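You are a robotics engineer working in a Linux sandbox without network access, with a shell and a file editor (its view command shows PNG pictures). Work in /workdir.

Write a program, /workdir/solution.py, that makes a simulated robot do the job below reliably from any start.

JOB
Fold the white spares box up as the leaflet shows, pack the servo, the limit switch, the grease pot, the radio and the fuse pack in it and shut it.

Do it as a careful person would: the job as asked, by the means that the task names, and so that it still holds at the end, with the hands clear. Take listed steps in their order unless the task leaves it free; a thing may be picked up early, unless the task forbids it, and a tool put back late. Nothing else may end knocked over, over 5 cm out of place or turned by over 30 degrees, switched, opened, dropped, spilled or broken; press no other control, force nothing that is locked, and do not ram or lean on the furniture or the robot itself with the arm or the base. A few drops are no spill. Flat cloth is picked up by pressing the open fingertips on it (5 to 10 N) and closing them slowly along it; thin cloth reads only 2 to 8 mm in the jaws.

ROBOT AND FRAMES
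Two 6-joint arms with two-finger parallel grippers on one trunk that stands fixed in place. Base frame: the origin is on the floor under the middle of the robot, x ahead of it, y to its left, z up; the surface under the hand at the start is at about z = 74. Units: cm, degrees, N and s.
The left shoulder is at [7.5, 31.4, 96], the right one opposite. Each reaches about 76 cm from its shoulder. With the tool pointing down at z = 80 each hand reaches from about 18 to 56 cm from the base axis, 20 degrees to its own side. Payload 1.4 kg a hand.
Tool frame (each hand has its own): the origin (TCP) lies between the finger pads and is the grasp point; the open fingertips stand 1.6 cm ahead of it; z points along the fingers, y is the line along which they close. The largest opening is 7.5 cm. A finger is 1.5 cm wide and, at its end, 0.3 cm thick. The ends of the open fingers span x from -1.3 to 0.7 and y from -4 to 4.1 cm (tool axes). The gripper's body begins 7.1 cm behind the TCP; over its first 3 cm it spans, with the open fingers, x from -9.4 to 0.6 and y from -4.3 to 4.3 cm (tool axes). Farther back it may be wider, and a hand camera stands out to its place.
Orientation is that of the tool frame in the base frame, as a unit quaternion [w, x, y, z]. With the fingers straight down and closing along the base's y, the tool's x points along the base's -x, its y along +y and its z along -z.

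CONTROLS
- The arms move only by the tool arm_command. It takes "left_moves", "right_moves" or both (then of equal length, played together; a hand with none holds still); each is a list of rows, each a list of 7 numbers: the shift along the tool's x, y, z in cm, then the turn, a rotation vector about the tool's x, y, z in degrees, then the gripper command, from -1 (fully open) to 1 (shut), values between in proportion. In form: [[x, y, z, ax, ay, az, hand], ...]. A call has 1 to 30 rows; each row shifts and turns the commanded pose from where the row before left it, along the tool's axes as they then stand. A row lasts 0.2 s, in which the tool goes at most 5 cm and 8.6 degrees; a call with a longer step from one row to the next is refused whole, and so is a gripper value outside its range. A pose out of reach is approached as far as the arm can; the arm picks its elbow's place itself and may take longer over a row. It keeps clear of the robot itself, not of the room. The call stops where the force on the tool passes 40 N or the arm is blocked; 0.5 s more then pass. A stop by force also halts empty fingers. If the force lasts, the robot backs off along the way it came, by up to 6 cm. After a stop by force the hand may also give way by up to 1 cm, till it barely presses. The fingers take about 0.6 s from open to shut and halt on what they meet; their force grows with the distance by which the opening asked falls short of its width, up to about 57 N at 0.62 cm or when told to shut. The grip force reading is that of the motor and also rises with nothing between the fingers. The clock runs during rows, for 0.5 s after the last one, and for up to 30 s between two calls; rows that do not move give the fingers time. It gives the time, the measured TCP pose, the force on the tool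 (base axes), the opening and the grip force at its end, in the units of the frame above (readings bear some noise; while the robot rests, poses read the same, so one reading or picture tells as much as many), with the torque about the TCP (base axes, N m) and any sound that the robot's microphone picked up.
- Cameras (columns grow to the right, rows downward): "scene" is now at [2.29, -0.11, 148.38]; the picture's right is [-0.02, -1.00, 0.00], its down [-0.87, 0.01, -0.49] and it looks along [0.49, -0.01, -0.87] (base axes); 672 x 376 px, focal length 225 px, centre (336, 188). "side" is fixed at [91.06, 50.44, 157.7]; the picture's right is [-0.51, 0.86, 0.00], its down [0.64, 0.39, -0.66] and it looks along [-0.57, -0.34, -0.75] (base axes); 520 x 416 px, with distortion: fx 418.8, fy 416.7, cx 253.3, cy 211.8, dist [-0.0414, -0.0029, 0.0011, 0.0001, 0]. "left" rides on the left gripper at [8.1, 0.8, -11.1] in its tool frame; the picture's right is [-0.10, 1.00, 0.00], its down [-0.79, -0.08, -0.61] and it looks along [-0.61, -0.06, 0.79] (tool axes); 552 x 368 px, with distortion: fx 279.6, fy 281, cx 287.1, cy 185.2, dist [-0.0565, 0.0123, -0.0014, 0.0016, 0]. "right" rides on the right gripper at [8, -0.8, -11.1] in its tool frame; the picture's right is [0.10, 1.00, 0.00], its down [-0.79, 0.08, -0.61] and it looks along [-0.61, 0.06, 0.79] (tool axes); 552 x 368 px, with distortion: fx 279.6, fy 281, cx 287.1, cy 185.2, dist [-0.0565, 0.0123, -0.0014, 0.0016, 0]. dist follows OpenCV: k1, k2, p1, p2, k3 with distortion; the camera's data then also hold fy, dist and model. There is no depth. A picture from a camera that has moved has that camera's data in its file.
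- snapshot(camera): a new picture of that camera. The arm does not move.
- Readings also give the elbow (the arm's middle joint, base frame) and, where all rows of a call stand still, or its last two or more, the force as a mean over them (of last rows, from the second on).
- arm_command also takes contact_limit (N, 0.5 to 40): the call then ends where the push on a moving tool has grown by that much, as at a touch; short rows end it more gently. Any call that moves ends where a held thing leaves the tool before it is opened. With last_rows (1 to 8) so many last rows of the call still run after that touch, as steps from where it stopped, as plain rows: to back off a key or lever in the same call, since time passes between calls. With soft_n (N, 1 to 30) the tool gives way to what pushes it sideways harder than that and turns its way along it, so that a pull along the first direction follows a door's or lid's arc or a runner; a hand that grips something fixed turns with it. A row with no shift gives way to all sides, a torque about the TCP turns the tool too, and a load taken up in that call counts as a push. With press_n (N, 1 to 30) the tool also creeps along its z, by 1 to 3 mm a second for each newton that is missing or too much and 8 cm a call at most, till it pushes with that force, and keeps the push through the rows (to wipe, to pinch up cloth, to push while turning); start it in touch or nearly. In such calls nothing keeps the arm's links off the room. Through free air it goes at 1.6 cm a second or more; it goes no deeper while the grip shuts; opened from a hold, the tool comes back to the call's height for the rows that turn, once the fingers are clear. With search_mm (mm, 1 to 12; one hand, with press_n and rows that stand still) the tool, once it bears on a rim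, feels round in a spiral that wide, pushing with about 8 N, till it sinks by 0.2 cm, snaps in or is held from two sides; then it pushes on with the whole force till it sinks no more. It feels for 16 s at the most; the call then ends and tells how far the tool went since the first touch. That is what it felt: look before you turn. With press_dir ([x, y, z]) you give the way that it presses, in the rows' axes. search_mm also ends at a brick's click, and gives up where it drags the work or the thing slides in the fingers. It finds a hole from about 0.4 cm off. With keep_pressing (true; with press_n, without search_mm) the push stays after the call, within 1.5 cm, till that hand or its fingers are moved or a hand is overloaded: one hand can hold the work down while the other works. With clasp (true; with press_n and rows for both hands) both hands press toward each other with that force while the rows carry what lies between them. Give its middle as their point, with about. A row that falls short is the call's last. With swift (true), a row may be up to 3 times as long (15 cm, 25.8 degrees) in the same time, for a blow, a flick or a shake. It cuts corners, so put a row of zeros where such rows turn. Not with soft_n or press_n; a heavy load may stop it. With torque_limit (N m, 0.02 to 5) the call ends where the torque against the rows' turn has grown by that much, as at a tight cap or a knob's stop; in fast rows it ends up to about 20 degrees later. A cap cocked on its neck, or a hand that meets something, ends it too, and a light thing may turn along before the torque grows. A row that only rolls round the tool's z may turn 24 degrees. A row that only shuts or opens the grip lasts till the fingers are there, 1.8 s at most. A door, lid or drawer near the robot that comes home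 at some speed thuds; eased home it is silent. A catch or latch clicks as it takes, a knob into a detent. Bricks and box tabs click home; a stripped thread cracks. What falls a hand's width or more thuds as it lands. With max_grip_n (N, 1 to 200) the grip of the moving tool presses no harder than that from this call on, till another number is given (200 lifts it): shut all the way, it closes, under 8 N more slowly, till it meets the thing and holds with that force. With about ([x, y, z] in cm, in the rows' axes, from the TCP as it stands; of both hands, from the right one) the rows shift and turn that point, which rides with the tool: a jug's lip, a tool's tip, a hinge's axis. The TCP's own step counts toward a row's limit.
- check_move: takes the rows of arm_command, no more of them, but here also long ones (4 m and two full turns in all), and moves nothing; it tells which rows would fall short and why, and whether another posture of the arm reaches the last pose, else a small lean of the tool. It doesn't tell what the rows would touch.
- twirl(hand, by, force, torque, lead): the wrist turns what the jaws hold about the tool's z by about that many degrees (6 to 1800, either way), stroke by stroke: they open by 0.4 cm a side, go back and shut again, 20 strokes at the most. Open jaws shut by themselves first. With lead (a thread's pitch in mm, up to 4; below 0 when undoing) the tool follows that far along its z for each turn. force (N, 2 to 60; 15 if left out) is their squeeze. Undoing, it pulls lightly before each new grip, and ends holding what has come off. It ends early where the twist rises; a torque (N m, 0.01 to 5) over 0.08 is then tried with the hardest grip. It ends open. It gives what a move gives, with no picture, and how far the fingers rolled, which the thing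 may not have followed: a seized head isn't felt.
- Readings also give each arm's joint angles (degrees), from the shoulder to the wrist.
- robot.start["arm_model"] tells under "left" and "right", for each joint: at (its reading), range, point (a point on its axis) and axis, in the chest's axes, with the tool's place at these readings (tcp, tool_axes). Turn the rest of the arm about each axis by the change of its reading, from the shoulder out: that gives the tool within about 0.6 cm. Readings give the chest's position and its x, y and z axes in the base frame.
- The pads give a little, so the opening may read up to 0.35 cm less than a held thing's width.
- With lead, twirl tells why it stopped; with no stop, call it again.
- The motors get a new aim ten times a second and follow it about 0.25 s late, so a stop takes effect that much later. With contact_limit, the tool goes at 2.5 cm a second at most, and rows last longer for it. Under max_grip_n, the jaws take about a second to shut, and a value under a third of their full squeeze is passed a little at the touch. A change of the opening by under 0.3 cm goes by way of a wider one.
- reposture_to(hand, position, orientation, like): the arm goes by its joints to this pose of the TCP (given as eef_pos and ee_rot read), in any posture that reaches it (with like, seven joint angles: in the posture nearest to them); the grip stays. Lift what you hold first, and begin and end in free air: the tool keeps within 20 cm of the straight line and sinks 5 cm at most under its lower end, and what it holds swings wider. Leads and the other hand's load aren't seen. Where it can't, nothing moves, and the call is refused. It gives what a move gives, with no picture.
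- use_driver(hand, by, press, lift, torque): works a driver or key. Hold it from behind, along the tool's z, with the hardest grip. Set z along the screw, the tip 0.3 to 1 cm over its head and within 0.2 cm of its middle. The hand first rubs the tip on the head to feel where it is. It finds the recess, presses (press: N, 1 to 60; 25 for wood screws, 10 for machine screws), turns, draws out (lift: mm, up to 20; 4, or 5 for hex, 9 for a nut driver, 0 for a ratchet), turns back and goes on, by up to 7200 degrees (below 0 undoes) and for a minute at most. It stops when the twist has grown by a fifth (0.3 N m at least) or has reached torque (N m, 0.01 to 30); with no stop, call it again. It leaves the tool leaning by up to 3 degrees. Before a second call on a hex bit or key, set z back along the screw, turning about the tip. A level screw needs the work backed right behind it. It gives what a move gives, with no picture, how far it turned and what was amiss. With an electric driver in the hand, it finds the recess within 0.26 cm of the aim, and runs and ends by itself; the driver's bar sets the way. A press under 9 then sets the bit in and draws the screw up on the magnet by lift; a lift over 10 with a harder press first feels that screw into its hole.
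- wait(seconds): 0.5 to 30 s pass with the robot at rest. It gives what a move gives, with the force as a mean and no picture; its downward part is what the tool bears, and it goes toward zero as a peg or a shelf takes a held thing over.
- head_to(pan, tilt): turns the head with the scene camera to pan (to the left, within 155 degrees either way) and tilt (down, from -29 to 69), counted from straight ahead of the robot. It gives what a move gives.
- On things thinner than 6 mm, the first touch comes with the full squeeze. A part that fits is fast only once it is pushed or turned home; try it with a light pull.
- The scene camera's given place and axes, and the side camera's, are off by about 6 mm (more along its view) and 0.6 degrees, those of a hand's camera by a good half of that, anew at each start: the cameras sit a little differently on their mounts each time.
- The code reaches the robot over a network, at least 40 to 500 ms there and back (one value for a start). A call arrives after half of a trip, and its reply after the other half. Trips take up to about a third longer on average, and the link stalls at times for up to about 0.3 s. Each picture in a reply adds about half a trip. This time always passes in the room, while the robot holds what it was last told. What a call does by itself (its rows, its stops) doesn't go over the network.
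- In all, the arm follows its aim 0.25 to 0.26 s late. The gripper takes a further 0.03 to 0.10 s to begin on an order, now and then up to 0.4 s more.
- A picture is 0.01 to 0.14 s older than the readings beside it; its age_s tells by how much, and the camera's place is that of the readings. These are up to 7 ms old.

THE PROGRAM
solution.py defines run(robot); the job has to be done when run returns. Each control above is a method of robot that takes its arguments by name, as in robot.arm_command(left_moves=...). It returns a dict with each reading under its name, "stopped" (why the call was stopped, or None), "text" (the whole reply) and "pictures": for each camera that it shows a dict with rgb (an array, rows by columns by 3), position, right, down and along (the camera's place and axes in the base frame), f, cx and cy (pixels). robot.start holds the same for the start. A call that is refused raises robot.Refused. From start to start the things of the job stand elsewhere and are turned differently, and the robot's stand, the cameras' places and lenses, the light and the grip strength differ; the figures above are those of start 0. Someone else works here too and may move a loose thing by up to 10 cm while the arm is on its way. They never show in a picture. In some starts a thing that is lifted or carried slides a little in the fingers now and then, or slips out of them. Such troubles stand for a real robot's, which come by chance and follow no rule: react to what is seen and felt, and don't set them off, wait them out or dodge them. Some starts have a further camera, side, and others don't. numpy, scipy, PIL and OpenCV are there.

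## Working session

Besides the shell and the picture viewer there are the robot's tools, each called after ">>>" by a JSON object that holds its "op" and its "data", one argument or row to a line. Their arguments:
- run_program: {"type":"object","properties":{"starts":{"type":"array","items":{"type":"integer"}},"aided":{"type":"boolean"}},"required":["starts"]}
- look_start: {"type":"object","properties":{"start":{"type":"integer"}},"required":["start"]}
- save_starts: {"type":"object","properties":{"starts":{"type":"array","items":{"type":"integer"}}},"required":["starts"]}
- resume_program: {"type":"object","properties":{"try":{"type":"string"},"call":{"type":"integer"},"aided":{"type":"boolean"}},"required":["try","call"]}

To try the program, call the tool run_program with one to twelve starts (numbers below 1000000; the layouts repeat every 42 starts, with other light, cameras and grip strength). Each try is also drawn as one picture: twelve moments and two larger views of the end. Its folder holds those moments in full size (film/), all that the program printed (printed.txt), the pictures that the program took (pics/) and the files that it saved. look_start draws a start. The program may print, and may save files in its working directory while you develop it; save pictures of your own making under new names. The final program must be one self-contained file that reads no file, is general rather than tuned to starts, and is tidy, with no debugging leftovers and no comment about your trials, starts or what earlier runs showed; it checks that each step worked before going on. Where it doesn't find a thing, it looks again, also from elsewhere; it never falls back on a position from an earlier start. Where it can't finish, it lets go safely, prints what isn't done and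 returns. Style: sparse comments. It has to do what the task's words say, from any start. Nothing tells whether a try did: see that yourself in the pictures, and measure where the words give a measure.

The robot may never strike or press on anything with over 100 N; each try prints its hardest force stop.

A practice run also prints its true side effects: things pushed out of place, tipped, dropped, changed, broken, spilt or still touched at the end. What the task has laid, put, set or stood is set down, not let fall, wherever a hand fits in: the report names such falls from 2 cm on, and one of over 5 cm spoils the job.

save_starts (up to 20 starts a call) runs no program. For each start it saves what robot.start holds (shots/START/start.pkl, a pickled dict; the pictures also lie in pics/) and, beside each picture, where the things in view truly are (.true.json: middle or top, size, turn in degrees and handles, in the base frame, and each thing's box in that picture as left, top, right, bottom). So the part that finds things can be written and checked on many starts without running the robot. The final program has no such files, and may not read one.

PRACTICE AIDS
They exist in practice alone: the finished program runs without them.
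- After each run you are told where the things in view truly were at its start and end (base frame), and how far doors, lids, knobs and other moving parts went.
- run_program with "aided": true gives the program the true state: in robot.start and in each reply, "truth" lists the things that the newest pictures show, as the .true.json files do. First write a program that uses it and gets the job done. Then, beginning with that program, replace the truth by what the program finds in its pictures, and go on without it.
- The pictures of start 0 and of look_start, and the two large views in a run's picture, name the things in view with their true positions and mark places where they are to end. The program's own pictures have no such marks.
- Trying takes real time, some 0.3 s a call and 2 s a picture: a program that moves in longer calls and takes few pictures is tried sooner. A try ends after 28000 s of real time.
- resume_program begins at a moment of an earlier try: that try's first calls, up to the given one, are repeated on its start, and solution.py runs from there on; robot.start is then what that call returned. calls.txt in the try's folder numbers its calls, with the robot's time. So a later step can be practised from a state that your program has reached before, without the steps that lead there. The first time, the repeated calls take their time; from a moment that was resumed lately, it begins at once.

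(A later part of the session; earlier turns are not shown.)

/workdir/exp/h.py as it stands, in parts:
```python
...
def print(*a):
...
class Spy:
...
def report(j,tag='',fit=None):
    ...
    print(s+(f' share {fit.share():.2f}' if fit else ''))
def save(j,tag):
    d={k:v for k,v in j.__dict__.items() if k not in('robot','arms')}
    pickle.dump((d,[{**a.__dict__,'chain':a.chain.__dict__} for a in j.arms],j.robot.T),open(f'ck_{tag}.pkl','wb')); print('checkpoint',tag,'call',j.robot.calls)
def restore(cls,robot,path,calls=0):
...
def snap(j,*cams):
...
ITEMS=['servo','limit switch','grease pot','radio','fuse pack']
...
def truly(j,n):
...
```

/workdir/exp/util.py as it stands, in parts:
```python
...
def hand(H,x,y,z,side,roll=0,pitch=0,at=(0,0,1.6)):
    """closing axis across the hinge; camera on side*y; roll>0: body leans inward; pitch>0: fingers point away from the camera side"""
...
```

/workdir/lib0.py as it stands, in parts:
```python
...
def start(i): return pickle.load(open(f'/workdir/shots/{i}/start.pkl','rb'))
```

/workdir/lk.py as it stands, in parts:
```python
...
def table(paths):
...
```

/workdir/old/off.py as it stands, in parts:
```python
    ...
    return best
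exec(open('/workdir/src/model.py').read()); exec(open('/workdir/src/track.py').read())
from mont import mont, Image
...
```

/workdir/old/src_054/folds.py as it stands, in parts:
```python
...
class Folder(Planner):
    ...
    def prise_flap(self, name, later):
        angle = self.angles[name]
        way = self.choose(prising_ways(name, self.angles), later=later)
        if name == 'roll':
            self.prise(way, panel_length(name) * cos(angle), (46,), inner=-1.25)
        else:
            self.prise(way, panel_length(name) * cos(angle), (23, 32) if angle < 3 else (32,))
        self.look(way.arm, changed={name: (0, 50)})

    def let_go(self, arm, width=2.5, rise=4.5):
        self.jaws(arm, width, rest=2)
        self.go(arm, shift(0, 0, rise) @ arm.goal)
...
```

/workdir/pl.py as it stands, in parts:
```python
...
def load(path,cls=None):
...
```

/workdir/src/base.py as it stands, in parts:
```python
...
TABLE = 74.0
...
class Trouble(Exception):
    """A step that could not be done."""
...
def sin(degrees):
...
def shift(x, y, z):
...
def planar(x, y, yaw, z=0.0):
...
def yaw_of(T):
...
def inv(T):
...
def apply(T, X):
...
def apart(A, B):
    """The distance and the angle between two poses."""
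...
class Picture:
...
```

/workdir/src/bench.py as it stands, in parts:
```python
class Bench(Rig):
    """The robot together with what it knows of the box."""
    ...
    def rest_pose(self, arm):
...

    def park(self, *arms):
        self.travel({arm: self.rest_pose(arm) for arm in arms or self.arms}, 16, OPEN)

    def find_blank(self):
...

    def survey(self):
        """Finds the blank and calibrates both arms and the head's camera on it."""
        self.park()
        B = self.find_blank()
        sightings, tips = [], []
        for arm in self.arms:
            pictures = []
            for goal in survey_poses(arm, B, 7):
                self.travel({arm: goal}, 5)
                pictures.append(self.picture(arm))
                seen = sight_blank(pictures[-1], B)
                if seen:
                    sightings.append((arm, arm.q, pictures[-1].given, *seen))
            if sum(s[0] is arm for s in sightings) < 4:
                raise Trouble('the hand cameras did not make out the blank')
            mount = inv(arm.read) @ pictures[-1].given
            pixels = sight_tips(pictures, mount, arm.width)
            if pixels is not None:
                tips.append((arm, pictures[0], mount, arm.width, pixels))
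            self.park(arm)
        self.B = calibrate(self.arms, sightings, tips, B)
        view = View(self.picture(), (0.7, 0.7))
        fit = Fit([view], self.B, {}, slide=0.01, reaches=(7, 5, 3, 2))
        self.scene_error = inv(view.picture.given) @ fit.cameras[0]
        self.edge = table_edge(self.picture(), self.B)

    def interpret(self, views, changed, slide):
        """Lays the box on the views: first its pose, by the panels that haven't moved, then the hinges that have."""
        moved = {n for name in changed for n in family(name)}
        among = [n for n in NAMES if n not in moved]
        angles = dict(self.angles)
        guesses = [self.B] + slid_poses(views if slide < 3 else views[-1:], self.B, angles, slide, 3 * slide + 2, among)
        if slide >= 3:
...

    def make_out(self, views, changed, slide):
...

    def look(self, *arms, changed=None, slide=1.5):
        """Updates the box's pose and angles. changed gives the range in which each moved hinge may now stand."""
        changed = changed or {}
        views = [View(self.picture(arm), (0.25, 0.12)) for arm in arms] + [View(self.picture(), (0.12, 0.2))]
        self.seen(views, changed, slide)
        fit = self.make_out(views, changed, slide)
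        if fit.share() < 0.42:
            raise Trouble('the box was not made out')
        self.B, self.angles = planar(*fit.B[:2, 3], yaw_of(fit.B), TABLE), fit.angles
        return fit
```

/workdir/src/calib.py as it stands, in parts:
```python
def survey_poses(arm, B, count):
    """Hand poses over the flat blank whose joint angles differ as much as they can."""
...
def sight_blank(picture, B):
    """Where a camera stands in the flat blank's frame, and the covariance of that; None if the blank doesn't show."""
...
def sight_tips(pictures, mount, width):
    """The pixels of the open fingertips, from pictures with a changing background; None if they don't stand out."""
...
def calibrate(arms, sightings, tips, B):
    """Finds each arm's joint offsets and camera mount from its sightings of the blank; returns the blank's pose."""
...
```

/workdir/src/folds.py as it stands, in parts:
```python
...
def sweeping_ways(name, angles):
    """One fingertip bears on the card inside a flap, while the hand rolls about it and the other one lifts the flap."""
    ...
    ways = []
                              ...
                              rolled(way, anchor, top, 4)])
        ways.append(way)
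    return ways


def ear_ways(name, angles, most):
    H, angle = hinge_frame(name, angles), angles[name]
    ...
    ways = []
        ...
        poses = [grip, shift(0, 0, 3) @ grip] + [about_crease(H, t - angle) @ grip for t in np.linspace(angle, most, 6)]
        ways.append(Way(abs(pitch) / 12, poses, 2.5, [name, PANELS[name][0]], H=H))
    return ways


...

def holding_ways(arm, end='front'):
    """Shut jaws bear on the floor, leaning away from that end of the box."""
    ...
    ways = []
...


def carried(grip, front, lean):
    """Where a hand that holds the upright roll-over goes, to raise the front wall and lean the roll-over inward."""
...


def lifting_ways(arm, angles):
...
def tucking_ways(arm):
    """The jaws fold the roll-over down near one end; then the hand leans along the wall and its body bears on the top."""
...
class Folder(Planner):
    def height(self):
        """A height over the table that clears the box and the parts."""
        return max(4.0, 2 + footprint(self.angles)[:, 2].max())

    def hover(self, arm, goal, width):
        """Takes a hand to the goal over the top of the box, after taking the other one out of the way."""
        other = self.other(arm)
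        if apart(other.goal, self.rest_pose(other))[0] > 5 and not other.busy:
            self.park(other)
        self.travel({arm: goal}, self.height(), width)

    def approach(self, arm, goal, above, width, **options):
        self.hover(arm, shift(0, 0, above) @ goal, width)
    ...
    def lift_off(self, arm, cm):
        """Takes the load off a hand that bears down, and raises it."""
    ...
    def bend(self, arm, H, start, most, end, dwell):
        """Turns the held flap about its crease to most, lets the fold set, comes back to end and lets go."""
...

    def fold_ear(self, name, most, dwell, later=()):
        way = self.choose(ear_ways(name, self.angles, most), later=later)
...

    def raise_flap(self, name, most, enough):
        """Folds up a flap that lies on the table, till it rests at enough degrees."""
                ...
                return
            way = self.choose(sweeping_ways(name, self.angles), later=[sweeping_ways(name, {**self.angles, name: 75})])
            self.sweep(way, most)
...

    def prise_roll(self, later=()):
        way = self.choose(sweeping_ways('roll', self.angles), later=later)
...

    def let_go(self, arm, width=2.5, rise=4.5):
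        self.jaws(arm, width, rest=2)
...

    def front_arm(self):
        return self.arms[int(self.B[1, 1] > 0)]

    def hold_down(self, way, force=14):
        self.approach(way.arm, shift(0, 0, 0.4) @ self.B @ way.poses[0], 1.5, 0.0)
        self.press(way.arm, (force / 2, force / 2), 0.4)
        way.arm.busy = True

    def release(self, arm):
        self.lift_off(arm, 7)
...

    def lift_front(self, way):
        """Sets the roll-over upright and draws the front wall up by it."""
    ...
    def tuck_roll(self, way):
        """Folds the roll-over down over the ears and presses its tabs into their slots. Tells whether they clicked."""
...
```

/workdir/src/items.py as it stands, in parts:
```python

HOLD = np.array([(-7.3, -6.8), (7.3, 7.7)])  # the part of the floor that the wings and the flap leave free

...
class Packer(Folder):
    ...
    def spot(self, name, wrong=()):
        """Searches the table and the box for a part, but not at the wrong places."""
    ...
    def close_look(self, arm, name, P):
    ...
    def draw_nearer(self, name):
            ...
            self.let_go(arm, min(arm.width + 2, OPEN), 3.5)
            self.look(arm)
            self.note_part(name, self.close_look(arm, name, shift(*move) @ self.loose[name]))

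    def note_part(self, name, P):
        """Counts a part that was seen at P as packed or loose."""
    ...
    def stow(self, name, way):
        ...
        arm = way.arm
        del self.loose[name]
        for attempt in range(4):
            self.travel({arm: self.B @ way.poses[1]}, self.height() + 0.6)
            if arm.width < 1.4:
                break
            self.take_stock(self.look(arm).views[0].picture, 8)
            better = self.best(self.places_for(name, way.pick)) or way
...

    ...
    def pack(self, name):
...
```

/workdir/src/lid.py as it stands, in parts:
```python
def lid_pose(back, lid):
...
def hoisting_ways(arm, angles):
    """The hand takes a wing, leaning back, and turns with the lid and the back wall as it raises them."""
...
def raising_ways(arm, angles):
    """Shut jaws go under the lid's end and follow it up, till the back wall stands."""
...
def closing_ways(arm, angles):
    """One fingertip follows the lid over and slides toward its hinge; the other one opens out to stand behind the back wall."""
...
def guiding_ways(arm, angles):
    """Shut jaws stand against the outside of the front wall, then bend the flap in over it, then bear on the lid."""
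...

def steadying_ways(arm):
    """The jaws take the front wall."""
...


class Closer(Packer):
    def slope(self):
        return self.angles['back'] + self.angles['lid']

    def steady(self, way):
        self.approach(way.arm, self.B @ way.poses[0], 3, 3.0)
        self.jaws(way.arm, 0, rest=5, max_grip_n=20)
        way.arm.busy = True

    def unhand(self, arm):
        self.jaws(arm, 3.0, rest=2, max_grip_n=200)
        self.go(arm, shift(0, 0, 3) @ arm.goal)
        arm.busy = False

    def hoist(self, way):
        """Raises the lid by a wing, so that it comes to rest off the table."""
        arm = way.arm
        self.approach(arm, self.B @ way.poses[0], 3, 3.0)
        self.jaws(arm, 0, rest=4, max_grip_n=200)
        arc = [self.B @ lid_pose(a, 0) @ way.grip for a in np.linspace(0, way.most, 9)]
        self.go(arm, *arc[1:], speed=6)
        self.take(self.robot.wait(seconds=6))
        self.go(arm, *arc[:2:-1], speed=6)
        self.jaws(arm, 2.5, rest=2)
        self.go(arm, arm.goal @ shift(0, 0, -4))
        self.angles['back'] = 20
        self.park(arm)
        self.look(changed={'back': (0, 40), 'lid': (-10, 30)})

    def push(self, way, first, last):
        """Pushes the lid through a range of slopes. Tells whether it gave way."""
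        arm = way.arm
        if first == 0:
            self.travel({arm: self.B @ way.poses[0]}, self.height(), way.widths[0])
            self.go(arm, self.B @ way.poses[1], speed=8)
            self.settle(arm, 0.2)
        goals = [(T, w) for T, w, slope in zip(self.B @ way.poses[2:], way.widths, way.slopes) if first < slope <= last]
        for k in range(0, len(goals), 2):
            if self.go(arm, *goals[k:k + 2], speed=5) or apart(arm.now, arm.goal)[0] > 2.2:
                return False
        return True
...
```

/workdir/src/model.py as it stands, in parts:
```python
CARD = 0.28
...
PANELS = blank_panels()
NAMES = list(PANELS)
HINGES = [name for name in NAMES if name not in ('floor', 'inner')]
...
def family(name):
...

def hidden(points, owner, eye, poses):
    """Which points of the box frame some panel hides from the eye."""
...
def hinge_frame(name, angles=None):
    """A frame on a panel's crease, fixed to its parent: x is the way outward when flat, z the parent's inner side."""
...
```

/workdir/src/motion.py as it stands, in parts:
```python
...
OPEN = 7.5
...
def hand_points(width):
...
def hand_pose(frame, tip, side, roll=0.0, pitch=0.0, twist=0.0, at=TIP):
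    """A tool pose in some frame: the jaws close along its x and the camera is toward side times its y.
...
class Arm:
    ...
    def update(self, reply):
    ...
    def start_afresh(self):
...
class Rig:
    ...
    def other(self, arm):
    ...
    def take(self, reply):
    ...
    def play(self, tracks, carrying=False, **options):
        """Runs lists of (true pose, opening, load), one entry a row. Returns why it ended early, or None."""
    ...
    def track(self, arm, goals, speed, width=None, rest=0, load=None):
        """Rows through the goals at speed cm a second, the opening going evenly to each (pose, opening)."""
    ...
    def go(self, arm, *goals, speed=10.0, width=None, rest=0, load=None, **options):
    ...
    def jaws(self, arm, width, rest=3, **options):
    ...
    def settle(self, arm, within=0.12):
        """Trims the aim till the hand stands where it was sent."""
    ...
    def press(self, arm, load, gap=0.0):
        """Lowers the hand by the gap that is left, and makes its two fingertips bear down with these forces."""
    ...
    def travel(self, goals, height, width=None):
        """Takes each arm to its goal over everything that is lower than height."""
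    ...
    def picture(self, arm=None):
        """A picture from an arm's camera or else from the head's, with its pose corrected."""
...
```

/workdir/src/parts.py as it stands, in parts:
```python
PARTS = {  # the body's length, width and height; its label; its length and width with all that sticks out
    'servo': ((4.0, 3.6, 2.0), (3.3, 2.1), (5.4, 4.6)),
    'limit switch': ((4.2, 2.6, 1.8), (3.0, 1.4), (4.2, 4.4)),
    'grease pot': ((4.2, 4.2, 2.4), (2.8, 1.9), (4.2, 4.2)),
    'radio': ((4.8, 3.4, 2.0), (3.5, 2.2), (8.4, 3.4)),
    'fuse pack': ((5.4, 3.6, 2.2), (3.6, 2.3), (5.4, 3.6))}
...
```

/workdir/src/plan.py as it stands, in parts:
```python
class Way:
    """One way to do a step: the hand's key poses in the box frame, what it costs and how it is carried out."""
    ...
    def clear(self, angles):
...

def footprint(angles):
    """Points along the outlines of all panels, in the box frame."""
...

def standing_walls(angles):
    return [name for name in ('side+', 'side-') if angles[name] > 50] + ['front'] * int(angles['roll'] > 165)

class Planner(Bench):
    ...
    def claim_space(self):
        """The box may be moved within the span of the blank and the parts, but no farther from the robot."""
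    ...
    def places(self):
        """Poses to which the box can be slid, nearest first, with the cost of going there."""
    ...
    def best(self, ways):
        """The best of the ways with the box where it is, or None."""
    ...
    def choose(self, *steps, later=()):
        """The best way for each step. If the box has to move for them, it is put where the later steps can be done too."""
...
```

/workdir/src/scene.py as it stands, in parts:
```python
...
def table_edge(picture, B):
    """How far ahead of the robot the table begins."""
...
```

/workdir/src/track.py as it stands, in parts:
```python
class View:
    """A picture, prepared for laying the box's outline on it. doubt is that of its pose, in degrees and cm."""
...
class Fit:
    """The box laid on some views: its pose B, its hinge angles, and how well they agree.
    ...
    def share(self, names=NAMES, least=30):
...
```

```bash
cd /workdir; grep -h "look" runs/039_start13/log.txt | cut -c1-260 | tail -8; cat exp/e33.py; cat it6.py | head -40; sed -n 95,194p src/base.py
```

```text
[179 322s] look   B=(37.7,1.3,14.6) true(38.7,1.2,14) side+=70/70 side-=69/69 share 0.69
[205 366s] look right side+ B=(37.4,1.3,14.2) true(38.3,1.3,13) side+=79/80 side-=69/69 share 0.69
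[232 413s] look left side- B=(37.4,1.5,14.1) true(38.2,1.3,13) side+=79/79 side-=79/79 share 0.64
[245 436s] look left back ear+ B=(38.4,0.8,18.9) true(39.6,0.7,18) side+=79/80 back ear+=76/77 side-=79/79 share 0.68
[257 464s] look right front ear- B=(38.2,1.3,23.1) true(39.3,1.2,22) side+=80/80 back ear+=76/77 side-=80/78 front ear-=2/77 share 0.63
[268 484s] look left  B=(38.9,1.1,5.6) true(39.6,1.3,5) side+=80/80 back ear+=76/77 side-=81/77 front ear-=2/77 share 0.62
[282 517s] look right back ear- B=(36.6,-1.3,-13.7) true(37.5,-1.7,-14) side+=80/80 back ear+=76/77 side-=81/79 front ear-=2/77 back ear-=63/64 share 0.76
[295 542s] look right front ear+ B=(39.6,0.6,-29.2) true(40.8,0.4,-30) side+=79/80 front ear+=68/67 back ear+=76/77 side-=81/79 front ear-=2/77 back ear-=63/64? share 0.61
def steady(j,way):
    j.approach(way.arm,j.B@way.poses[0],3,3.0); j.jaws(way.arm,0,rest=4,max_grip_n=200); way.arm.busy=True
def ok(j,ws): return j.best([w for w in ws if w.clearance(j.angles)>0.7])
@guarded
def run(robot):
    j=restore(Folder,robot,'runs/060_start13/ck_hoisted.pkl',783); L,R=j.arms
    for a in j.arms: a.update(j.robot.last)
    j.let_go(R,3.0); R.busy=False
    way,st=j.choose(closing_ways(L,j.angles['back']+j.angles['lid']-2),steadying_ways(R)); steady(j,st)
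    save(j,'steady')
    P=j.B@way.poses
    j.travel({L:P[0]},j.height(),0.0)
    j.go(L,P[1],speed=8); j.settle(L)
    stage=0
    for k,(T,slope) in enumerate(zip(P[2:],way.slopes)):
        if slope>116 and stage==0:
            stage=1; j.take(j.robot.wait(seconds=4)); j.go(R,(j.B@st.poses[2],2.2),speed=5); j.settle(R); snap(j,'side')
        if slope>174 and stage==1:
            stage=2; snap(j,'side','right'); j.go(R,j.B@st.poses[3],speed=5)
        j.go(L,T,speed=5)
        if slope>125: snap(j,'side')
    j.press(L,(4,4),0.3)
    j.take(j.robot.wait(seconds=5)); snap(j,'side')
    j.lift_off(L,6); j.take(j.robot.wait(seconds=3)); snap(j,'side','scene'); print(time.ctime())
exec(open('it2.py').read().split("if __name__")[0])
import copy
base=load('runs/057_start13/ck_flaps.pkl',Packer)
base.angles.update({'back ear+':88,'back ear-':88})
for s in map(int,sys.argv[1:]):
    T={}
    for cam in ('scene','left','right','side'):
        if os.path.exists(f'shots/{s}/pics/000_{cam}.true.json'): T.update({t['name']:t for t in things(f'shots/{s}/pics/000_{cam}')})
    j=copy.copy(base); b=T['white spares box']; j.B=planar(min(b['centre'][0],45),b['centre'][1],b['yaw']-20,TABLE); j.packed={}
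    j.loose={n:planar(*T[n]['centre'][:2],T[n]['yaw'],TABLE) for n in IT if n in T}; j.edge=j.B[0,3]-16; j.claim_space()
    out=[f'{s} B({j.B[0,3]:.0f},{j.B[1,3]:.0f},{yaw_of(j.B):.0f})']; t0=time.time()
    def slide(goal): out.append(f'slide({goal[0,3]:.0f},{goal[1,3]:.0f},{yaw_of(goal):.0f})'); j.B=goal
    j.slide_box=slide
    for n in list(j.loose):
        picks=j.picks(n)
        if not picks:
            p=j.picks(n,False); out.append(f'{n[:5]} FAR({j.loose[n][0,3]:.0f},{j.loose[n][1,3]:.0f}) {p[0].kind if p else "UNREACHABLE"}')
            for k in range(3):
                j.loose[n]=shift(-5,0,0)@j.loose[n]; picks=j.picks(n)
                if picks: break
            if not picks: continue
        end=-1 if (n in IT[:3])==(j.front_arm().hand=='right') else 1
        try: w=j.choose([w for p in picks for w in packing_ways(n,p,j.packed,j.angles,end)])
        except Trouble: out.append(n+' NOWAY'); continue
        out.append(f'{n[:3]} {w.arm.hand[0]}{w.pick.kind[0]} {w.place[0,3]:.1f},{w.place[1,3]:.1f} g{gap_to(j.packed,apply(w.place,outline(n))):.1f}')
        j.packed[n]=w.place; del j.loose[n]
    print(' | '.join(out),f'{time.time()-t0:.0f}s',flush=True)
def apart(A, B):
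    """The distance and the angle between two poses."""
    return np.linalg.norm(B[:3, 3] - A[:3, 3]), np.linalg.norm(unrot(A[:3, :3].T @ B[:3, :3]))


class Chain:
    """The kinematics of an arm: an upright joint, three parallel ones and a two-joint wrist."""

    def __init__(self, model, chest):
        self.used = [i for i, a in enumerate(model['axis']) if np.linalg.norm(a) > 0.5]
        self.at = np.array(model['at'], float)[self.used]
        self.lo, self.hi = np.array(model['range'], float)[self.used].T
        self.points = apply(chest, np.array(model['point'])[self.used])
        self.axes = np.array([chest[:3, :3] @ unit(model['axis'][i]) for i in self.used])
        self.tool = chest @ pose(Rotation.from_matrix(np.array(model['tool_axes']).T).as_matrix(), model['tcp'])
        normal, bend, roll = self.axes[[1, 4, 5]]
        self.square = self.at.copy()
        self.square[4] += wrap(bearing(-normal @ roll, normal @ np.cross(bend, roll)), 180)
        T, points, axes = self.frames(self.square)
        wrist = points[5] + axes[5] * ((points[4] - points[5]) @ axes[5])
        self.wrist = apply(inv(T), wrist)
        self.heading = bearing(-axes[1][0], axes[1][1])
        back = rot((0, 0, -self.heading))
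        self.plane = [complex(*(back @ (p - points[0]))[[0, 2]]) for p in (*points[1:4], wrist)]
        self.basis = Rotation.from_matrix(back @ np.array([axes[1], axes[4], np.cross(axes[1], axes[4])]).T).as_matrix()
        self.roll_sign = np.sign(axes[5] @ np.cross(axes[1], axes[4]))
        self.rest = (back @ T[:3, :3]).T @ self.basis

    def frames(self, q):
        T, points, axes = np.eye(4), [], []
        for p, a, d in zip(self.points, self.axes, q - self.at):
            points.append(apply(T, p))
            axes.append(T[:3, :3] @ a)
            T = T @ turn_about(p, a * d)
        return T @ self.tool, np.array(points), np.array(axes)

    def forward(self, q):
        return self.frames(q)[0]

    def inverse(self, T):
        """Joint angles for an array of tool poses, and the room in degrees that is left to the nearest limit."""
        R = T[..., :3, :3]
        W = T[..., :3, 3] + R @ self.wrist - self.points[0]
        heading = bearing(W[..., 1], W[..., 0])
        c, s = cos(heading)[..., None], sin(heading)[..., None]
        M = np.stack([c * R[..., 0, :] + s * R[..., 1, :], c * R[..., 1, :] - s * R[..., 0, :], R[..., 2, :]], -2)
        M = self.basis.T @ M @ self.rest
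        pitch = bearing(-M[..., 1, 2], M[..., 2, 2])
        bend = np.degrees(np.arcsin(np.clip(M[..., 0, 2], -1, 1)))
        roll = bearing(-M[..., 0, 1], M[..., 0, 0]) * self.roll_sign
        shoulder, elbow, hand, wrist = self.plane
        span = np.hypot(W[..., 0], W[..., 1]) + 1j * W[..., 2] - shoulder
        span = span - (wrist - hand) * np.exp(-1j * np.radians(pitch))
        a, b, d = abs(elbow - shoulder), abs(hand - elbow), np.abs(span)
        upper = np.angle(span) + np.arccos(np.clip((a * a + d * d - b * b) / (2 * a * d), -1, 1))
        lower = np.angle(span - a * np.exp(1j * upper))
        first = wrap(np.degrees(np.angle(elbow - shoulder) - upper))
        second = wrap(np.degrees(np.angle(hand - elbow) - lower))
        turn = wrap(heading - self.heading) * np.sign(self.axes[0][2])
        q = wrap(self.square + np.stack([turn, first, second - first, pitch - second, bend, roll], -1))
        return q, np.minimum(np.minimum(q - self.lo, self.hi - q).min(-1), 5 * (a + b - 0.6 - d))


class Picture:
    def __init__(self, data):
        self.rgb = np.asarray(data['rgb'])
        self.K = np.array([[data['f'], 0, data['cx']], [0, data.get('fy', data['f']), data['cy']], [0, 0, 1.0]])
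        self.dist = np.array(data.get('dist', np.zeros(5)), float)
        R = Rotation.from_matrix(np.array([data['right'], data['down'], data['along']]).T).as_matrix()
        self.given = pose(R, data['position'])
        self.T = self.given
        self.balls = []

    def pixels(self, C):
        """The pixels of points in the camera's frame."""
        z = np.maximum(C[..., 2], 0.5)
        x, y = C[..., 0] / z, C[..., 1] / z
        k1, k2, p1, p2 = self.dist[:4]
        r = np.minimum(x * x + y * y, 2.5)
        g = 1 + r * (k1 + k2 * r)
        u = x * g + 2 * p1 * x * y + p2 * (r + 2 * x * x)
        v = y * g + 2 * p2 * x * y + p1 * (r + 2 * y * y)
        return np.stack([self.K[0, 0] * u + self.K[0, 2], self.K[1, 1] * v + self.K[1, 2]], -1)

    def project(self, X, T=None):
        return self.pixels(apply(inv(self.T if T is None else T), X))

    def on_plane(self, uv, z):
        n = cv2.undistortPoints(np.array(uv, float).reshape(-1, 1, 2), self.K, self.dist).reshape(-1, 2)
        d = np.c_[n, np.ones(len(n))] @ self.T[:3, :3].T
        return self.T[:3, 3] + d * ((z - self.T[2, 3]) / np.minimum(d[:, 2], -1e-3))[:, None]

    def from_above(self, xs, ys, z):
        """The level plane at height z on a grid (rows along x, columns along y), and where it is in view."""
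        X = np.stack([*np.meshgrid(xs, ys, indexing='ij'), np.full((len(xs), len(ys)), z)], -1)
        C = apply(inv(self.T), X)
        uv = self.pixels(C).astype(np.float32)
        h, w = self.rgb.shape[:2]
        seen = (C[..., 2] > 1) & (uv > 0).all(-1) & (uv < (w - 1, h - 1)).all(-1)
        return cv2.remap(self.rgb, uv, None, cv2.INTER_LINEAR).astype(np.float32), seen
```

```bash
cd /workdir; python3 - <<'E'
import re
s=open('src/folds.py').read()
s=s.replace("def ear_ways(name, angles, most):","def ear_ways(arm, name, angles, most):")
s=s.replace("[name, PANELS[name][0]], H=H))","[name, PANELS[name][0]], only=arm, H=H, most=most))")
a=s.index("def holding_ways"); b=s.index("def carried")
s=s[:a]+'''def holding_ways(arm, end, depths):
    """Shut jaws bear on the card at these distances from one end of the floor, leaning away from it."""
    H = hinge_frame(end)
    ways = []
    for x, y, side, pitch in itertools.product(depths, (-3, 0, 3), (1, -1), (0, 14, 26)):
        T = hand_pose(H, (-x, y, CARD), side, 26, pitch)
        ways.append(Way(pitch / 12 + abs(y) / 6 + (max(depths) - x) / 2, [T, shift(0, 0, 7) @ T], 0.0, only=arm, bears=T[:3, 3]))
    return ways


def seating_ways(arm):
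    """Shut jaws bear on the top of the front wall, and leave the room over the box free."""
    ways = []
    for twist, pitch in itertools.product(range(0, 360, 30), (0, 12, 24)):
        T = hand_pose(np.eye(4), (0, -8.85, 5.2), 1, 0, pitch, twist)
        if apply(T, hand_points(0.0))[:, 1].max() < -2:
            ways.append(Way(pitch / 24 + abs(sin(twist)), [T, shift(0, 0, 7) @ T], 0.0, NAMES, only=arm, bears=T[:3, 3]))
    return ways


'''+s[b:]
a=s.index("    def fold_ear"); b=s.index("    def raise_flap")
s=s[:a]+'''    def fold_ear(self, name, way, hold):
        self.hold_down(hold)
        self.approach(way.arm, self.B @ way.poses[0], 3, 3.0)
        self.jaws(way.arm, 0, rest=4, max_grip_n=200)
        self.bend(way.arm, way.H, self.angles[name], way.most, 0.58 * way.most, 4)
        self.release(hold.arm)
        self.look(way.arm, changed={name: (-10, 120)})

'''+s[b:]
s=s.replace('''    def raise_flap(self, name, most, enough):''','''    def raise_flap(self, name, most, enough, later=()):''')
s=s.replace('''later=[sweeping_ways(name, {**self.angles, name: 75})])''','''later=[sweeping_ways(name, {**self.angles, name: 75}), *later])''')
a=s.index("    def prise_roll"); b=s.index("    def let_go")
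s=s[:a]+'''    def prise_roll(self, later):
        way = self.choose(sweeping_ways('roll', self.angles), later=later)
        self.sweep(way, 0)
        self.look(way.arm, changed={'roll': (0, 50)})

'''+s[b:]
s=s.replace('''    def release(self, arm):''','''    def seat_top(self, way):
        """Presses the top of the front wall down as far as it goes, and keeps the box held by it."""
        self.hold_down(way, 16)
        for force in (14, 9):
            self.press(way.arm, (force, force))
            self.take(self.robot.wait(seconds=4))

    def release(self, arm):''')
s=s.replace('''    def front_arm(self):
        return self.arms[int(self.B[1, 1] > 0)]
''','''    def front_arm(self):
        return self.arms[int(self.B[1, 1] > 0)]

    def back_arm(self):
        return self.other(self.front_arm())
''')
s=s.replace("""        ways.append(way)
    return ways


def ear_ways""","""        if name == 'roll':
            way.touches = way.touches + ['front ear+', 'front ear-']
            way.cost += abs(H[0, 3]) + 3 * (pitch < 10) - abs(pitch) / 8
        ways.append(way)
    return ways


def ear_ways""")
open('src/folds.py','w').write(s)

s=open('src/plan.py').read()
s=s.replace(" + ['front'] * int(angles['roll'] > 165)","")
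open('src/plan.py','w').write(s)

s=open('src/items.py').read()
s=s.replace("HOLD = np.array([(-7.3, -6.8), (7.3, 7.7)])","HOLD = np.array([(-6.9, -6.9), (6.9, 7.4)])")
open('src/items.py','w').write(s)

s=open('src/lid.py').read()
a=s.index("def steadying_ways"); 
s=s[:a]+'''class Closer(Packer):
    def slope(self):
        return self.angles['back'] + self.angles['lid']

    def hoist(self, way):
        """Raises the lid by a wing, so that it comes to rest off the table."""
        arm = way.arm
        self.approach(arm, self.B @ way.poses[0], 3, 3.0)
        self.jaws(arm, 0, rest=4, max_grip_n=200)
        arc = [self.B @ lid_pose(a, 0) @ way.grip for a in np.linspace(0, way.most, 9)]
        self.go(arm, *arc[1:], speed=6)
        self.take(self.robot.wait(seconds=6))
        self.go(arm, *arc[:2:-1], speed=6)
        self.jaws(arm, 2.5, rest=2)
        self.go(arm, arm.goal @ shift(0, 0, -4))
        self.angles['back'] = 20

    def push(self, way, last):
        """Goes behind the lid and pushes it to this slope. Tells whether it gave way."""
        arm, poses = way.arm, self.B @ way.poses
        self.travel({arm: poses[0]}, self.height(), way.widths[0])
        self.go(arm, poses[1], speed=8)
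        self.settle(arm, 0.2)
        goals = [(T, width) for T, width, slope in zip(poses[2:], way.widths, way.slopes) if slope <= last]
        for k in range(0, len(goals), 2):
            if self.go(arm, *goals[k:k + 2], speed=5) or apart(arm.now, arm.goal)[0] > 2.2:
                return False
        return True

    def back_off(self, way, slope):
        """Lets the lid come back to about this slope, and takes the hand away behind it."""
        arm, poses = way.arm, self.B @ way.poses[2:]
        reached = np.argmin([apart(T, arm.goal)[0] for T in poses])
        first = min(np.searchsorted(way.slopes, slope), reached)
        self.go(arm, *list(zip(poses, way.widths))[first:reached + 1][::-1], speed=7)
        self.go(arm, self.B @ shift(0, 5, 0) @ inv(self.B) @ arm.goal)

    def raise_back(self, way):
        self.push(way, 104)
        self.take(self.robot.wait(seconds=8))
        self.back_off(way, 36)
        self.angles['back'] = 60

    def tuck_flap(self, push, guide):
        """Brings the lid over and its flap in behind the front wall, and presses it home."""
        back, front, poses = push.arm, guide.arm, self.B @ guide.poses
        self.hover(front, poses[0], 0.0)
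        self.go(front, poses[1], speed=6)
        self.settle(front, 0.2)
        self.go(front, poses[2], speed=3)
        self.settle(front)
        if not self.push(push, 158):
            self.back_off(push, 80)
            self.go(front, poses[1], poses[0], speed=8)
            return
        self.settle(back, 0.2)
        self.go(front, poses[1], poses[0], poses[3], speed=8)
        self.settle(front, 0.2)
        self.go(front, poses[4], poses[5], speed=3)
        for arm in (front, back, front):
            self.settle(arm, 0.2)
        down = list(zip(self.B @ push.poses[-3:], push.widths[-3:]))
        self.play({back: self.track(back, down[:2], 3), front: self.track(front, [poses[6]], 2.5)})
        self.go(back, down[2], speed=3)
        self.go(front, *poses[7:10], speed=7)
        self.go(front, poses[10], speed=3)
        self.press(front, (2.5, 2.5))
        self.take(self.robot.wait(seconds=10))
        self.go(back, self.B @ shift(0, 2.5, 6) @ inv(self.B) @ back.goal)
        self.lift_off(front, 6)
        self.go(front, self.B @ shift(0, -7, 2) @ inv(self.B) @ front.goal)
'''
open('src/lid.py','w').write(s)

s=open('src/bench.py').read()
a=s.index("    def survey"); b=s.index("    def interpret")
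s=s[:a]+'''    def sight_from_hands(self, B):
        """Looks at the blank from many postures of both arms, and at the fingertips in the same pictures."""
        sightings, tips = [], []
        for arm in self.arms:
            pictures = []
            for goal in survey_poses(arm, B, 7):
                self.travel({arm: goal}, 5)
                pictures.append(self.picture(arm))
                seen = sight_blank(pictures[-1], B)
                if seen:
                    sightings.append((arm, arm.q, pictures[-1].given, *seen))
            mount = inv(arm.read) @ pictures[-1].given
            pixels = sight_tips(pictures, mount, arm.width)
            if pixels is not None:
                tips.append((arm, pictures[0], mount, arm.width, pixels))
            self.park(arm)
        return sightings, tips

    def survey(self):
        """Finds the blank and calibrates both arms and the head's camera on it."""
        self.park()
        B = self.find_blank()
        for _ in range(3):
            sightings, tips = self.sight_from_hands(B)
            before, B = B, self.find_blank()
            if apart(before, B)[0] < 1 and all(sum(s[0] is arm for s in sightings) >= 4 for arm in self.arms):
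                break
        else:
            raise Trouble('the hand cameras did not make out the blank')
        self.B = calibrate(self.arms, sightings, tips, B)
        view = View(self.picture(), (0.7, 0.7))
        self.scene_error = inv(view.picture.given) @ Fit([view], self.B, {}, slide=0.01, reaches=(7, 5, 3, 2)).cameras[0]
        view.picture.T = view.picture.given @ self.scene_error
        self.edge = table_edge(view.picture, self.B)

'''+s[b:]
a=s.index("    def look")
s=s[:a]+'''    def look(self, *arms, changed=None, slide=1.5):
        """Updates the box's pose and angles. changed gives the range in which each moved hinge may now stand."""
        changed = changed or {}
        views = [View(self.picture(arm), (0.25, 0.12)) for arm in arms] + [View(self.picture(), (0.12, 0.2))]
        self.seen(views, changed, slide)
        fit = self.make_out(views, changed, slide)
        idle = [arm for arm in self.arms if not arm.busy and not self.parked(arm)]
        if idle and (fit.share() < 0.6 or any(fit.share(family(name), 12) < 0.68 for name in changed)):
            self.park(*idle)
            views[-1] = View(self.picture(), (0.12, 0.2))
            self.seen(views, changed, slide)
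            fit = self.make_out(views, changed, slide)
        if fit.share() < 0.42:
            raise Trouble('the box was not made out')
        self.B, self.angles = planar(*fit.B[:2, 3], yaw_of(fit.B), TABLE), fit.angles
        return fit
'''
s=s.replace('''    def park(self, *arms):
        self.travel({arm: self.rest_pose(arm) for arm in arms or self.arms}, 16, OPEN)
''','''    def height(self):
        """A height over the table that clears the box and the parts."""
        return max(4.0, 2 + footprint(self.angles)[:, 2].max())

    def parked(self, arm):
        return apart(arm.goal, self.rest_pose(arm))[0] < 3

    def park(self, *arms):
        goals = {arm: self.rest_pose(arm) for arm in arms or self.arms if not self.parked(arm) or arm.unsure}
        if goals:
            self.travel(goals, max(16, self.height()), OPEN)
''')
open('src/bench.py','w').write(s)

s=open('src/plan.py').read()
a=s.index("def footprint"); b=s.index("def standing_walls"); fp=s[a:b]
s=s[:a]+s[b:]
open('src/plan.py','w').write(s)
s=open('src/model.py').read()
s=s.replace("def hidden(",fp+"def hidden(")
open('src/model.py','w').write(s)
s=open('src/folds.py').read()
a=s.index("    def height"); b=s.index("    def hover")
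s=s[:a]+s[b:]
s=s.replace("if apart(other.goal, self.rest_pose(other))[0] > 5 and not other.busy:","if not (other.busy or self.parked(other)):")
open('src/folds.py','w').write(s)
s=open('src/items.py').read()
s=s.replace("""            self.travel({arm: self.B @ way.poses[1]}, self.height() + 0.6)
            if arm.width < 1.4:
                break
            self.take_stock""","""            self.travel({arm: self.B @ way.poses[1]}, self.height() + 0.6)
            if arm.width < 1.4:
                break
            self.take_stock""")
s=s.replace("""        del self.loose[name]
        for attempt in range(4):""","""        del self.loose[name]
        arm.busy = True
        for _ in range(4):""")
s=s.replace("""        self.look(arm)
        self.note_part(name, self.close_look(arm, name, self.B @ way.place))""","""        self.look(arm)
        self.note_part(name, self.close_look(arm, name, self.B @ way.place))
        arm.busy = False""")
s=s.replace("""            self.look(arm)
            self.note_part(name, self.close_look(arm, name, shift(*move) @ self.loose[name]))""","""            self.note_part(name, self.close_look(arm, name, shift(*move) @ self.loose[name]))
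            self.look(arm)""")
open('src/items.py','w').write(s)
E
cat > src/job.py <<'E'


EARS = {'back ear-': 158, 'back ear+': 158, 'front ear-': 142, 'front ear+': 142}  # how far each is bent


class Job(Closer):
    def stages(self):
        return [('find the blank and the parts', self.take_in), ('fold up the side walls', self.fold_sides),
                ('fold in the ears', self.fold_ears), ('fold up the front wall and tuck it in', self.fold_front),
                ('fold up the wings and the flap', self.fold_lid), ('pack the parts', self.pack_parts),
                ('raise the back wall', self.fold_back), ('shut the lid', self.shut_lid)]

    def take_in(self):
        self.survey()
        self.loose = {name: self.spot(name) for name in PARTS}
        self.claim_space()

    def in_reach(self, *steps):
        return all(self.best([way for way in ways if way.clear(self.angles)]) for ways in steps)

    def raise_flaps(self, flaps):
        """Folds up each flap, given with how far to bend it and where it may rest; those in reach come first."""
        while flaps:
            name = max(flaps, key=lambda n: self.in_reach(sweeping_ways(n, self.angles)))
            self.raise_flap(name, *flaps.pop(name))

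    def fold_sides(self):
        self.raise_flaps({'side+': (142, 75), 'side-': (142, 75)})

    def ear_steps(self, name):
        end = name.split()[0]
        arm = self.front_arm() if end == 'front' else self.back_arm()
        return ear_ways(arm, name, self.angles, EARS[name]), holding_ways(self.other(arm), end, (20.5, 22))

    def fold_ears(self):
        for _ in range(10):
            steps = {name: self.ear_steps(name) for name, most in EARS.items() if self.angles[name] < 0.5 * most}
            if not steps:
                return
            name = max(steps, key=lambda n: self.in_reach(*steps[n]))
            later = [ways for other in steps if other != name for ways in steps[other]]
            self.fold_ear(name, *self.choose(*steps[name], later=later))
        raise Trouble('the ears did not fold in')

    def fold_front(self):
        arm = self.front_arm()
        for _ in range(8):
            if self.angles['roll'] > 165:
                self.seat_top(self.choose(seating_ways(arm)))
                self.release(arm)
                self.look(arm)
                return
            steps = [holding_ways(self.other(arm), 'front', (14, 15.5)), tucking_ways(arm)]
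            flat = self.angles['front'] < 20
            steps += [lifting_ways(arm, self.angles)] * flat
            if flat and self.angles['roll'] < 14:
                self.prise_roll(steps)
                continue
            hold, tuck, *lift = self.choose(*steps)
            self.hold_down(hold)
            if flat:
                self.lift_front(*lift)
            tucked = self.angles['front'] >= 20 and self.tuck_roll(tuck)
            self.release(hold.arm)
            self.look(arm, changed=None if tucked else {'front': (0, 95), 'roll': (0, 180)})
        raise Trouble('the tabs of the front wall did not click in')

    def fold_lid(self):
        self.raise_flaps({'wing+': (171, 91), 'wing-': (171, 91), 'flap': (122, 55)})

    def pack_parts(self):
        for name in PARTS:
            self.pack(name)

    def fold_back(self):
        front, back = self.front_arm(), self.back_arm()
        for _ in range(5):
            if self.slope() > 30:
                return
            low = self.slope() < 8
            ways = hoisting_ways(back, self.angles) if low else raising_ways(back, self.angles)
            later = [raising_ways(back, self.angles), closing_ways(back, {'back': 40, 'lid': 0}), guiding_ways(front, self.angles)]
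            way, hold = self.choose(ways, seating_ways(front), later=later)
            self.seat_top(hold)
            (self.hoist if low else self.raise_back)(way)
            self.park(back)
            self.release(front)
            self.park()
            self.look(changed={'back': (0, 40 if low else 80), 'lid': (-10, 30)})
        raise Trouble('the back wall did not come up')

    def shut_lid(self):
        for _ in range(4):
            self.tuck_flap(*self.choose(closing_ways(self.back_arm(), self.angles), guiding_ways(self.front_arm(), self.angles)))
            self.angles.update(back=80, lid=30)
            self.park()
            self.take(self.robot.wait(seconds=10))
            self.look(changed={'back': (30, 90), 'lid': (0, 95)})
            if self.slope() > 174:
                return
        raise Trouble('the lid did not stay shut')

    def give_up(self):
        """Lets go of whatever the hands hold, and takes them away."""
        for arm in self.arms:
            arm.start_afresh()
            self.jaws(arm, min(arm.width + 2, OPEN), max_grip_n=200)
            self.go(arm, shift(0, 0, 6) @ arm.goal, speed=5)
        self.park()


def run(robot):
    job = Job(robot)
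    stages = job.stages()
    try:
        while stages:
            stages[0][1]()
            del stages[0]
        print('The box is folded, packed and shut.')
    except (Trouble, robot.Refused) as trouble:
        print(f'Stopped, as {trouble}. Not done:', '; '.join(text for text, _ in stages))
        try:
            job.give_up()
        except (Trouble, robot.Refused):
            print('The hands could not be taken to their resting places.')
E
cat > exp/full.py <<'E'
_eat=Spy.eat
def _eat2(s,r):
    old={n:(s.T[n][0] if n=='box' else s.T[n]['centre']) for n in ITEMS+['box'] if n in s.T}
    _eat(s,r)
    for n,p in old.items():
        q=s.T[n][0] if n=='box' else s.T[n]['centre']
        d=np.linalg.norm(np.subtract(p,q))
        if d>2.5 and s.__dict__.get('doing') not in (n,'slide'): print('   MOVED',s.calls,n,p,q)
Spy.eat=_eat2
def _wrap(name,f):
    g=getattr(Job,name)
    def h(j,*a,**k):
        f(j,*a,**k); return g(j,*a,**k)
    setattr(Job,name,h)
def _w(j,*names,frame=None,doing=None): j.watch=names; j.frame=frame; j.robot.doing=doing
def _sweep(j,way,most):
    n=way.touches[0]; _w(j,*((n,) if n!='roll' else ('top','inner')),frame=way.H)
    print(f'[{j.robot.calls}] sweep {n} {way.arm.hand} at {way.angle:.0f} side {way.side} pitch {way.pitch} top {way.top} spot {way.H[:2,3]}')
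_wrap('sweep',_sweep)
_wrap('slide_box',lambda j,g:(_w(j,doing='slide'),print(f'[{j.robot.calls}] slide to ({g[0,3]:.1f},{g[1,3]:.1f},{yaw_of(g):.0f})')))
_wrap('fold_ear',lambda j,n,w,h:(_w(j,n,'side'+n[-1]),print(f'[{j.robot.calls}] ear {n} {w.arm.hand}')))
_wrap('lift_front',lambda j,w:(_w(j,'front','top','inner','front ear+','front ear-',frame=hinge_frame('front')),print(f'[{j.robot.calls}] lift front')))
_wrap('tuck_roll',lambda j,w:(_w(j,'front','top','inner','front ear+','front ear-',frame=hinge_frame('front')),print(f'[{j.robot.calls}] tuck')))
_wrap('seat_top',lambda j,w:(_w(j,'front','top','inner'),print(f'[{j.robot.calls}] seat')))
_wrap('grasp',lambda j,n,p:(_w(j,doing=n),print(f'[{j.robot.calls}] grasp {n} {p.arm.hand} {p.kind}')))
for _n in ('hoist','raise_back','tuck_flap'):
    _wrap(_n,lambda j,*a,_n=_n:(_w(j,'top','back','lid','flap','wing+','wing-'),print(f'[{j.robot.calls}] {_n}')))
_look3=Bench.look
def _look4(j,*a,**k):
    f=_look3(j,*a,**k); save(j,str(j.robot.calls),True); return f
Bench.look=_look4
RESUME=None; UNTIL=8
def run(robot):
    global _t0
    if RESUME:
        j=restore(Job,robot,f'runs/{RESUME[0]}/ck_{RESUME[1]}.pkl',RESUME[1])
        for a in j.arms: a.update(j.robot.last)
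        globals().get('before',lambda j:None)(j)
    else: j=Job(Spy(robot)); j.stage=0
    try:
        for text,stage in j.stages()[j.stage:UNTIL]:
            stage(); j.stage+=1; print('==== DONE',j.stage,text,j.robot.calls,time.strftime('%H:%M')); save(j,str(j.robot.calls),True)
            if j.stage==1: report(j,'survey'); print('edge',j.edge,{n:(P[:2,3],truly(j,n)[:28]) for n,P in j.loose.items()})
    except (Trouble,robot.Refused) as e:
        print('STOP',e); snap(j,'scene','left','right')
        j.give_up()
E
sed -i "s/^def save(j,tag):/def save(j,tag,quiet=False):/; s/open(f'ck_{tag}.pkl','wb')); print('checkpoint',tag,'call',j.robot.calls)/open(f'ck_{tag}.pkl','wb')); quiet or print('checkpoint',tag,'call',j.robot.calls)/" exp/h.py
cat > plansim.py <<'E'
exec(open('/workdir/pl.py').read())
import json,copy
base=load('runs/064_start13/ck_packed.pkl',Job)
def things(f):
    d=json.load(open(f)); return d if isinstance(d,list) else d['things']
for s in map(int,sys.argv[1:]):
    T={}
    for cam in ('scene','left','right','side'):
        f=f'/workdir/shots/{s}/pics/000_{cam}.true.json'
        if os.path.exists(f): T.update({t['name']:t for t in things(f)})
    j=copy.copy(base); b=T['white spares box']; j.B=planar(*b['centre'][:2],b['yaw'],TABLE); j.packed={}; j.angles={n:0.0 for n in HINGES}
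    j.loose={n:planar(*T[n]['centre'][:2],T[n]['yaw'],TABLE) for n in PARTS if n in T}
    st=pickle.load(open(f'/workdir/shots/{s}/start.pkl','rb')); j.edge=table_edge(Picture(st['pictures']['scene']),j.B); j.claim_space()
    out=[f'{s} B({j.B[0,3]:.0f},{j.B[1,3]:.0f},{yaw_of(j.B):.0f}) e{j.edge:.0f}']; t0=time.time()
    def slide(goal): out.append(f'>({goal[0,3]:.0f},{goal[1,3]:.0f},{yaw_of(goal):.0f})'); j.B=goal
    j.slide_box=slide
    j.look=lambda *a,**k:None
    for n in 'hold_down release seat_top park take'.split(): setattr(j,n,lambda *a,**k:None)
    class Rb:
        def wait(s,**k): pass
    j.robot=Rb()
    def sweep(way,most):
        n=way.touches[0]; a=j.angles[n]; j.angles[n]=17 if a<8 else 55 if a<40 else min(0.62*most-7,80 if 'side' in n else 99); out.append(n[0]+n[-1]+way.arm.hand[0])
    j.sweep=sweep
    def ear(n,w,h): j.angles[n]=0.62*w.most-7; out.append(n[0]+'e'+n[-1])
    j.fold_ear=ear
    j.lift_front=lambda w:j.angles.update(front=41,roll=38)
    def tuck(w): j.angles.update({'front':90,'roll':180,'side+':89,'side-':89,'front ear+':90,'front ear-':90}); out.append('tuck'); return True
    j.tuck_roll=tuck
    j.hoist=lambda w:(setattr(j,'nxt',11),out.append('hoist'),j.angles.update(back=11))
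    j.raise_back=lambda w:(out.append('raise'),j.angles.update(back=40))
    try:
        j.fold_sides(); j.fold_ears(); j.fold_front(); j.fold_lid(); j.loose={}; j.fold_back()
        j.choose(closing_ways(j.back_arm(),j.angles),guiding_ways(j.front_arm(),j.angles))
    except Trouble as e: out.append('TROUBLE '+str(e))
    print(' '.join(out),f'{time.time()-t0:.0f}s',flush=True)
E
export OMP_NUM_THREADS=1; (timeout 550 python3 plansim.py 0 2 4 6 8 10 12 14 16 18 20 > v/o1.txt 2>&1 &  timeout 550 python3 plansim.py 13 33 1 3 5 7 9 11 15 17 19 > v/o2.txt 2>&1; wait); cat v/o1.txt v/o2.txt
```

```text
0 B(38,10,18) e22 s+l s+l s+l s-l s-l s-l be+ fe- >(36,4,-6) be- fe+ rlr tuck w+l w+l w+l w-l w-l w-l fpl fpl hoist raise 10s
2 B(51,4,2) e32 s-l s-l >(47,1,-10) s-r s+r s+r s+r be- >(41,4,2) be+ >(41,-2,2) fe- fe+ rlr >(41,-2,-16) tuck w+l w+l w+l w-l w-l >(41,-5,2) w-l fpl fpl hoist raise 21s
4 B(46,12,-12) e32 s-l s-l >(44,12,-18) s-r s+l s+l s+l be- >(40,12,-12) be+ >(48,9,12) fe- >(40,9,-24) fe+ rll tuck w+l w+l w+l w-l w-l w-l fpl fpl hoist >(40,6,0) raise 18s
6 B(48,-5,1) e32 s-r s-r >(46,-5,-5) s-r s+r s+r s+r be- fe- >(42,1,19) be+ >(42,-2,1) fe+ rlr >(42,-2,-17) tuck w-l >(42,-2,1) w-l w-l w+l w+l w+l fpl fpl hoist raise 15s
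8 B(38,-1,8) e23 s+r s+r s+l s-l s-l s-l be+ fe- fe+ >(38,2,-4) be- rlr >(36,2,-4) tuck w+l w+l w+l w-l w-l w-l fpl fpl hoist raise 7s
10 B(43,5,14) e28 s+l s+l s+l s-l s-l s-l be+ fe- >(37,5,-4) be- fe+ rll >(37,5,-10) tuck w+l w+l w+l w-l w-l w-l fpl fpl hoist raise 9s
12 B(49,-12,-6) e27 s+r s+r s+r s-r s-r s-r fe- >(47,-9,-12) be- fe+ >(37,-6,12) be+ rlr >(35,-9,0) tuck w+l w+l w+l w-l w-l w-l >(37,-12,6) fpl fpl hoist raise 17s
14 B(44,0,29) e28 s+l s+l s+l s-l s-l s-l fe- >(38,0,-1) be- be+ fe+ rlr >(36,-3,-1) tuck w+l w+l w+l w-l w-l w-l fpl fpl hoist raise 9s
16 B(46,-14,-5) e28 s+r s+r s+r s-r s-r s-r fe- >(42,-10,-17) be- fe+ >(38,-4,13) be+ rlr >(38,-4,-5) tuck w+l w+l w+l w-l w-l w-l fpl fpl hoist raise 11s
18 B(50,0,2) e26 s-r s-l >(46,0,8) s-l s+l s+l s+l fe- >(38,3,-10) be- be+ fe+ rlr tuck w+l w+l w+l w-l w-l w-l fpl fpl hoist raise 13s
20 B(42,-7,32) e28 s+l s+l s+l s-r s-l s-l fe- >(42,-1,-4) be- fe+ >(38,-1,8) be+ rlr >(38,-4,-4) tuck w+l w+l w+l w-l w-l w-l fpl fpl hoist raise 13s
13 B(42,2,18) e22 s+l s+l s+l s-l s-l s-l be+ fe- >(40,-2,-12) be- fe+ rlr tuck w+l w+l w+l w-l w-l w-l fpl fpl hoist raise 10s
33 B(50,19,-179) e32 s+l s+l >(46,19,-167) s+l s-l s-l s-l fe- fe+ TROUBLE no way was found to reach the box 7s
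1 B(42,4,-12) e22 s+l s+l s+l s-l s-r s-r be- >(38,-2,6) be+ fe- fe+ rlr >(38,1,-12) tuck w+l w+l w+l w-l w-l w-l fpl fpl hoist raise 14s
3 B(43,-4,-15) e28 s+r s+r s+r s-r s-r s-r be- fe+ >(39,-0,9) be+ fe- rlr >(37,-4,-3) tuck w+l w+l w+l w-l w-l w-l fpl fpl hoist raise 12s
5 B(39,-7,-17) e22 s+r s+r s+r s-r s-r s-r be- fe+ >(37,-7,13) be+ fe- rlr >(37,-7,-5) tuck w+l w+l w+l w-l w-l w-l fpl fpl hoist raise 12s
7 B(46,3,23) e28 s+l s+l s+l s-l s-l s-l fe- >(38,3,-7) be- be+ fe+ rlr tuck w+l w+l w+l w-l w-l w-l fpl fpl hoist raise 11s
9 B(49,7,33) e40 s+l s+l s+l s-l s-l s-l be+ fe- >(49,7,3) be- TROUBLE no way was found to reach the box 4s
11 B(51,6,16) e38 s+l >(49,6,16) s+l s+l s-l s-l s-l fe- >(49,6,10) be- TROUBLE no way was found to reach the box 7s
15 B(53,6,12) e32 s-l s-l >(51,6,18) s-l s+l s+l s+l fe- >(51,6,6) be- >(45,6,24) be+ >(41,-3,0) fe+ >(41,3,-24) rll tuck w+l >(41,3,-18) w+l w+l w-l w-l >(41,3,0) w-l fpl fpl hoist raise 23s
17 B(36,8,25) e22 s+l s+l s+l s-l s-l s-l be+ fe- >(34,5,-5) be- fe+ rll tuck w+l w+l w+l w-l w-l w-l fpl fpl hoist raise 8s
19 B(47,10,-1) e42 TROUBLE no way was found to reach the box 0s
```

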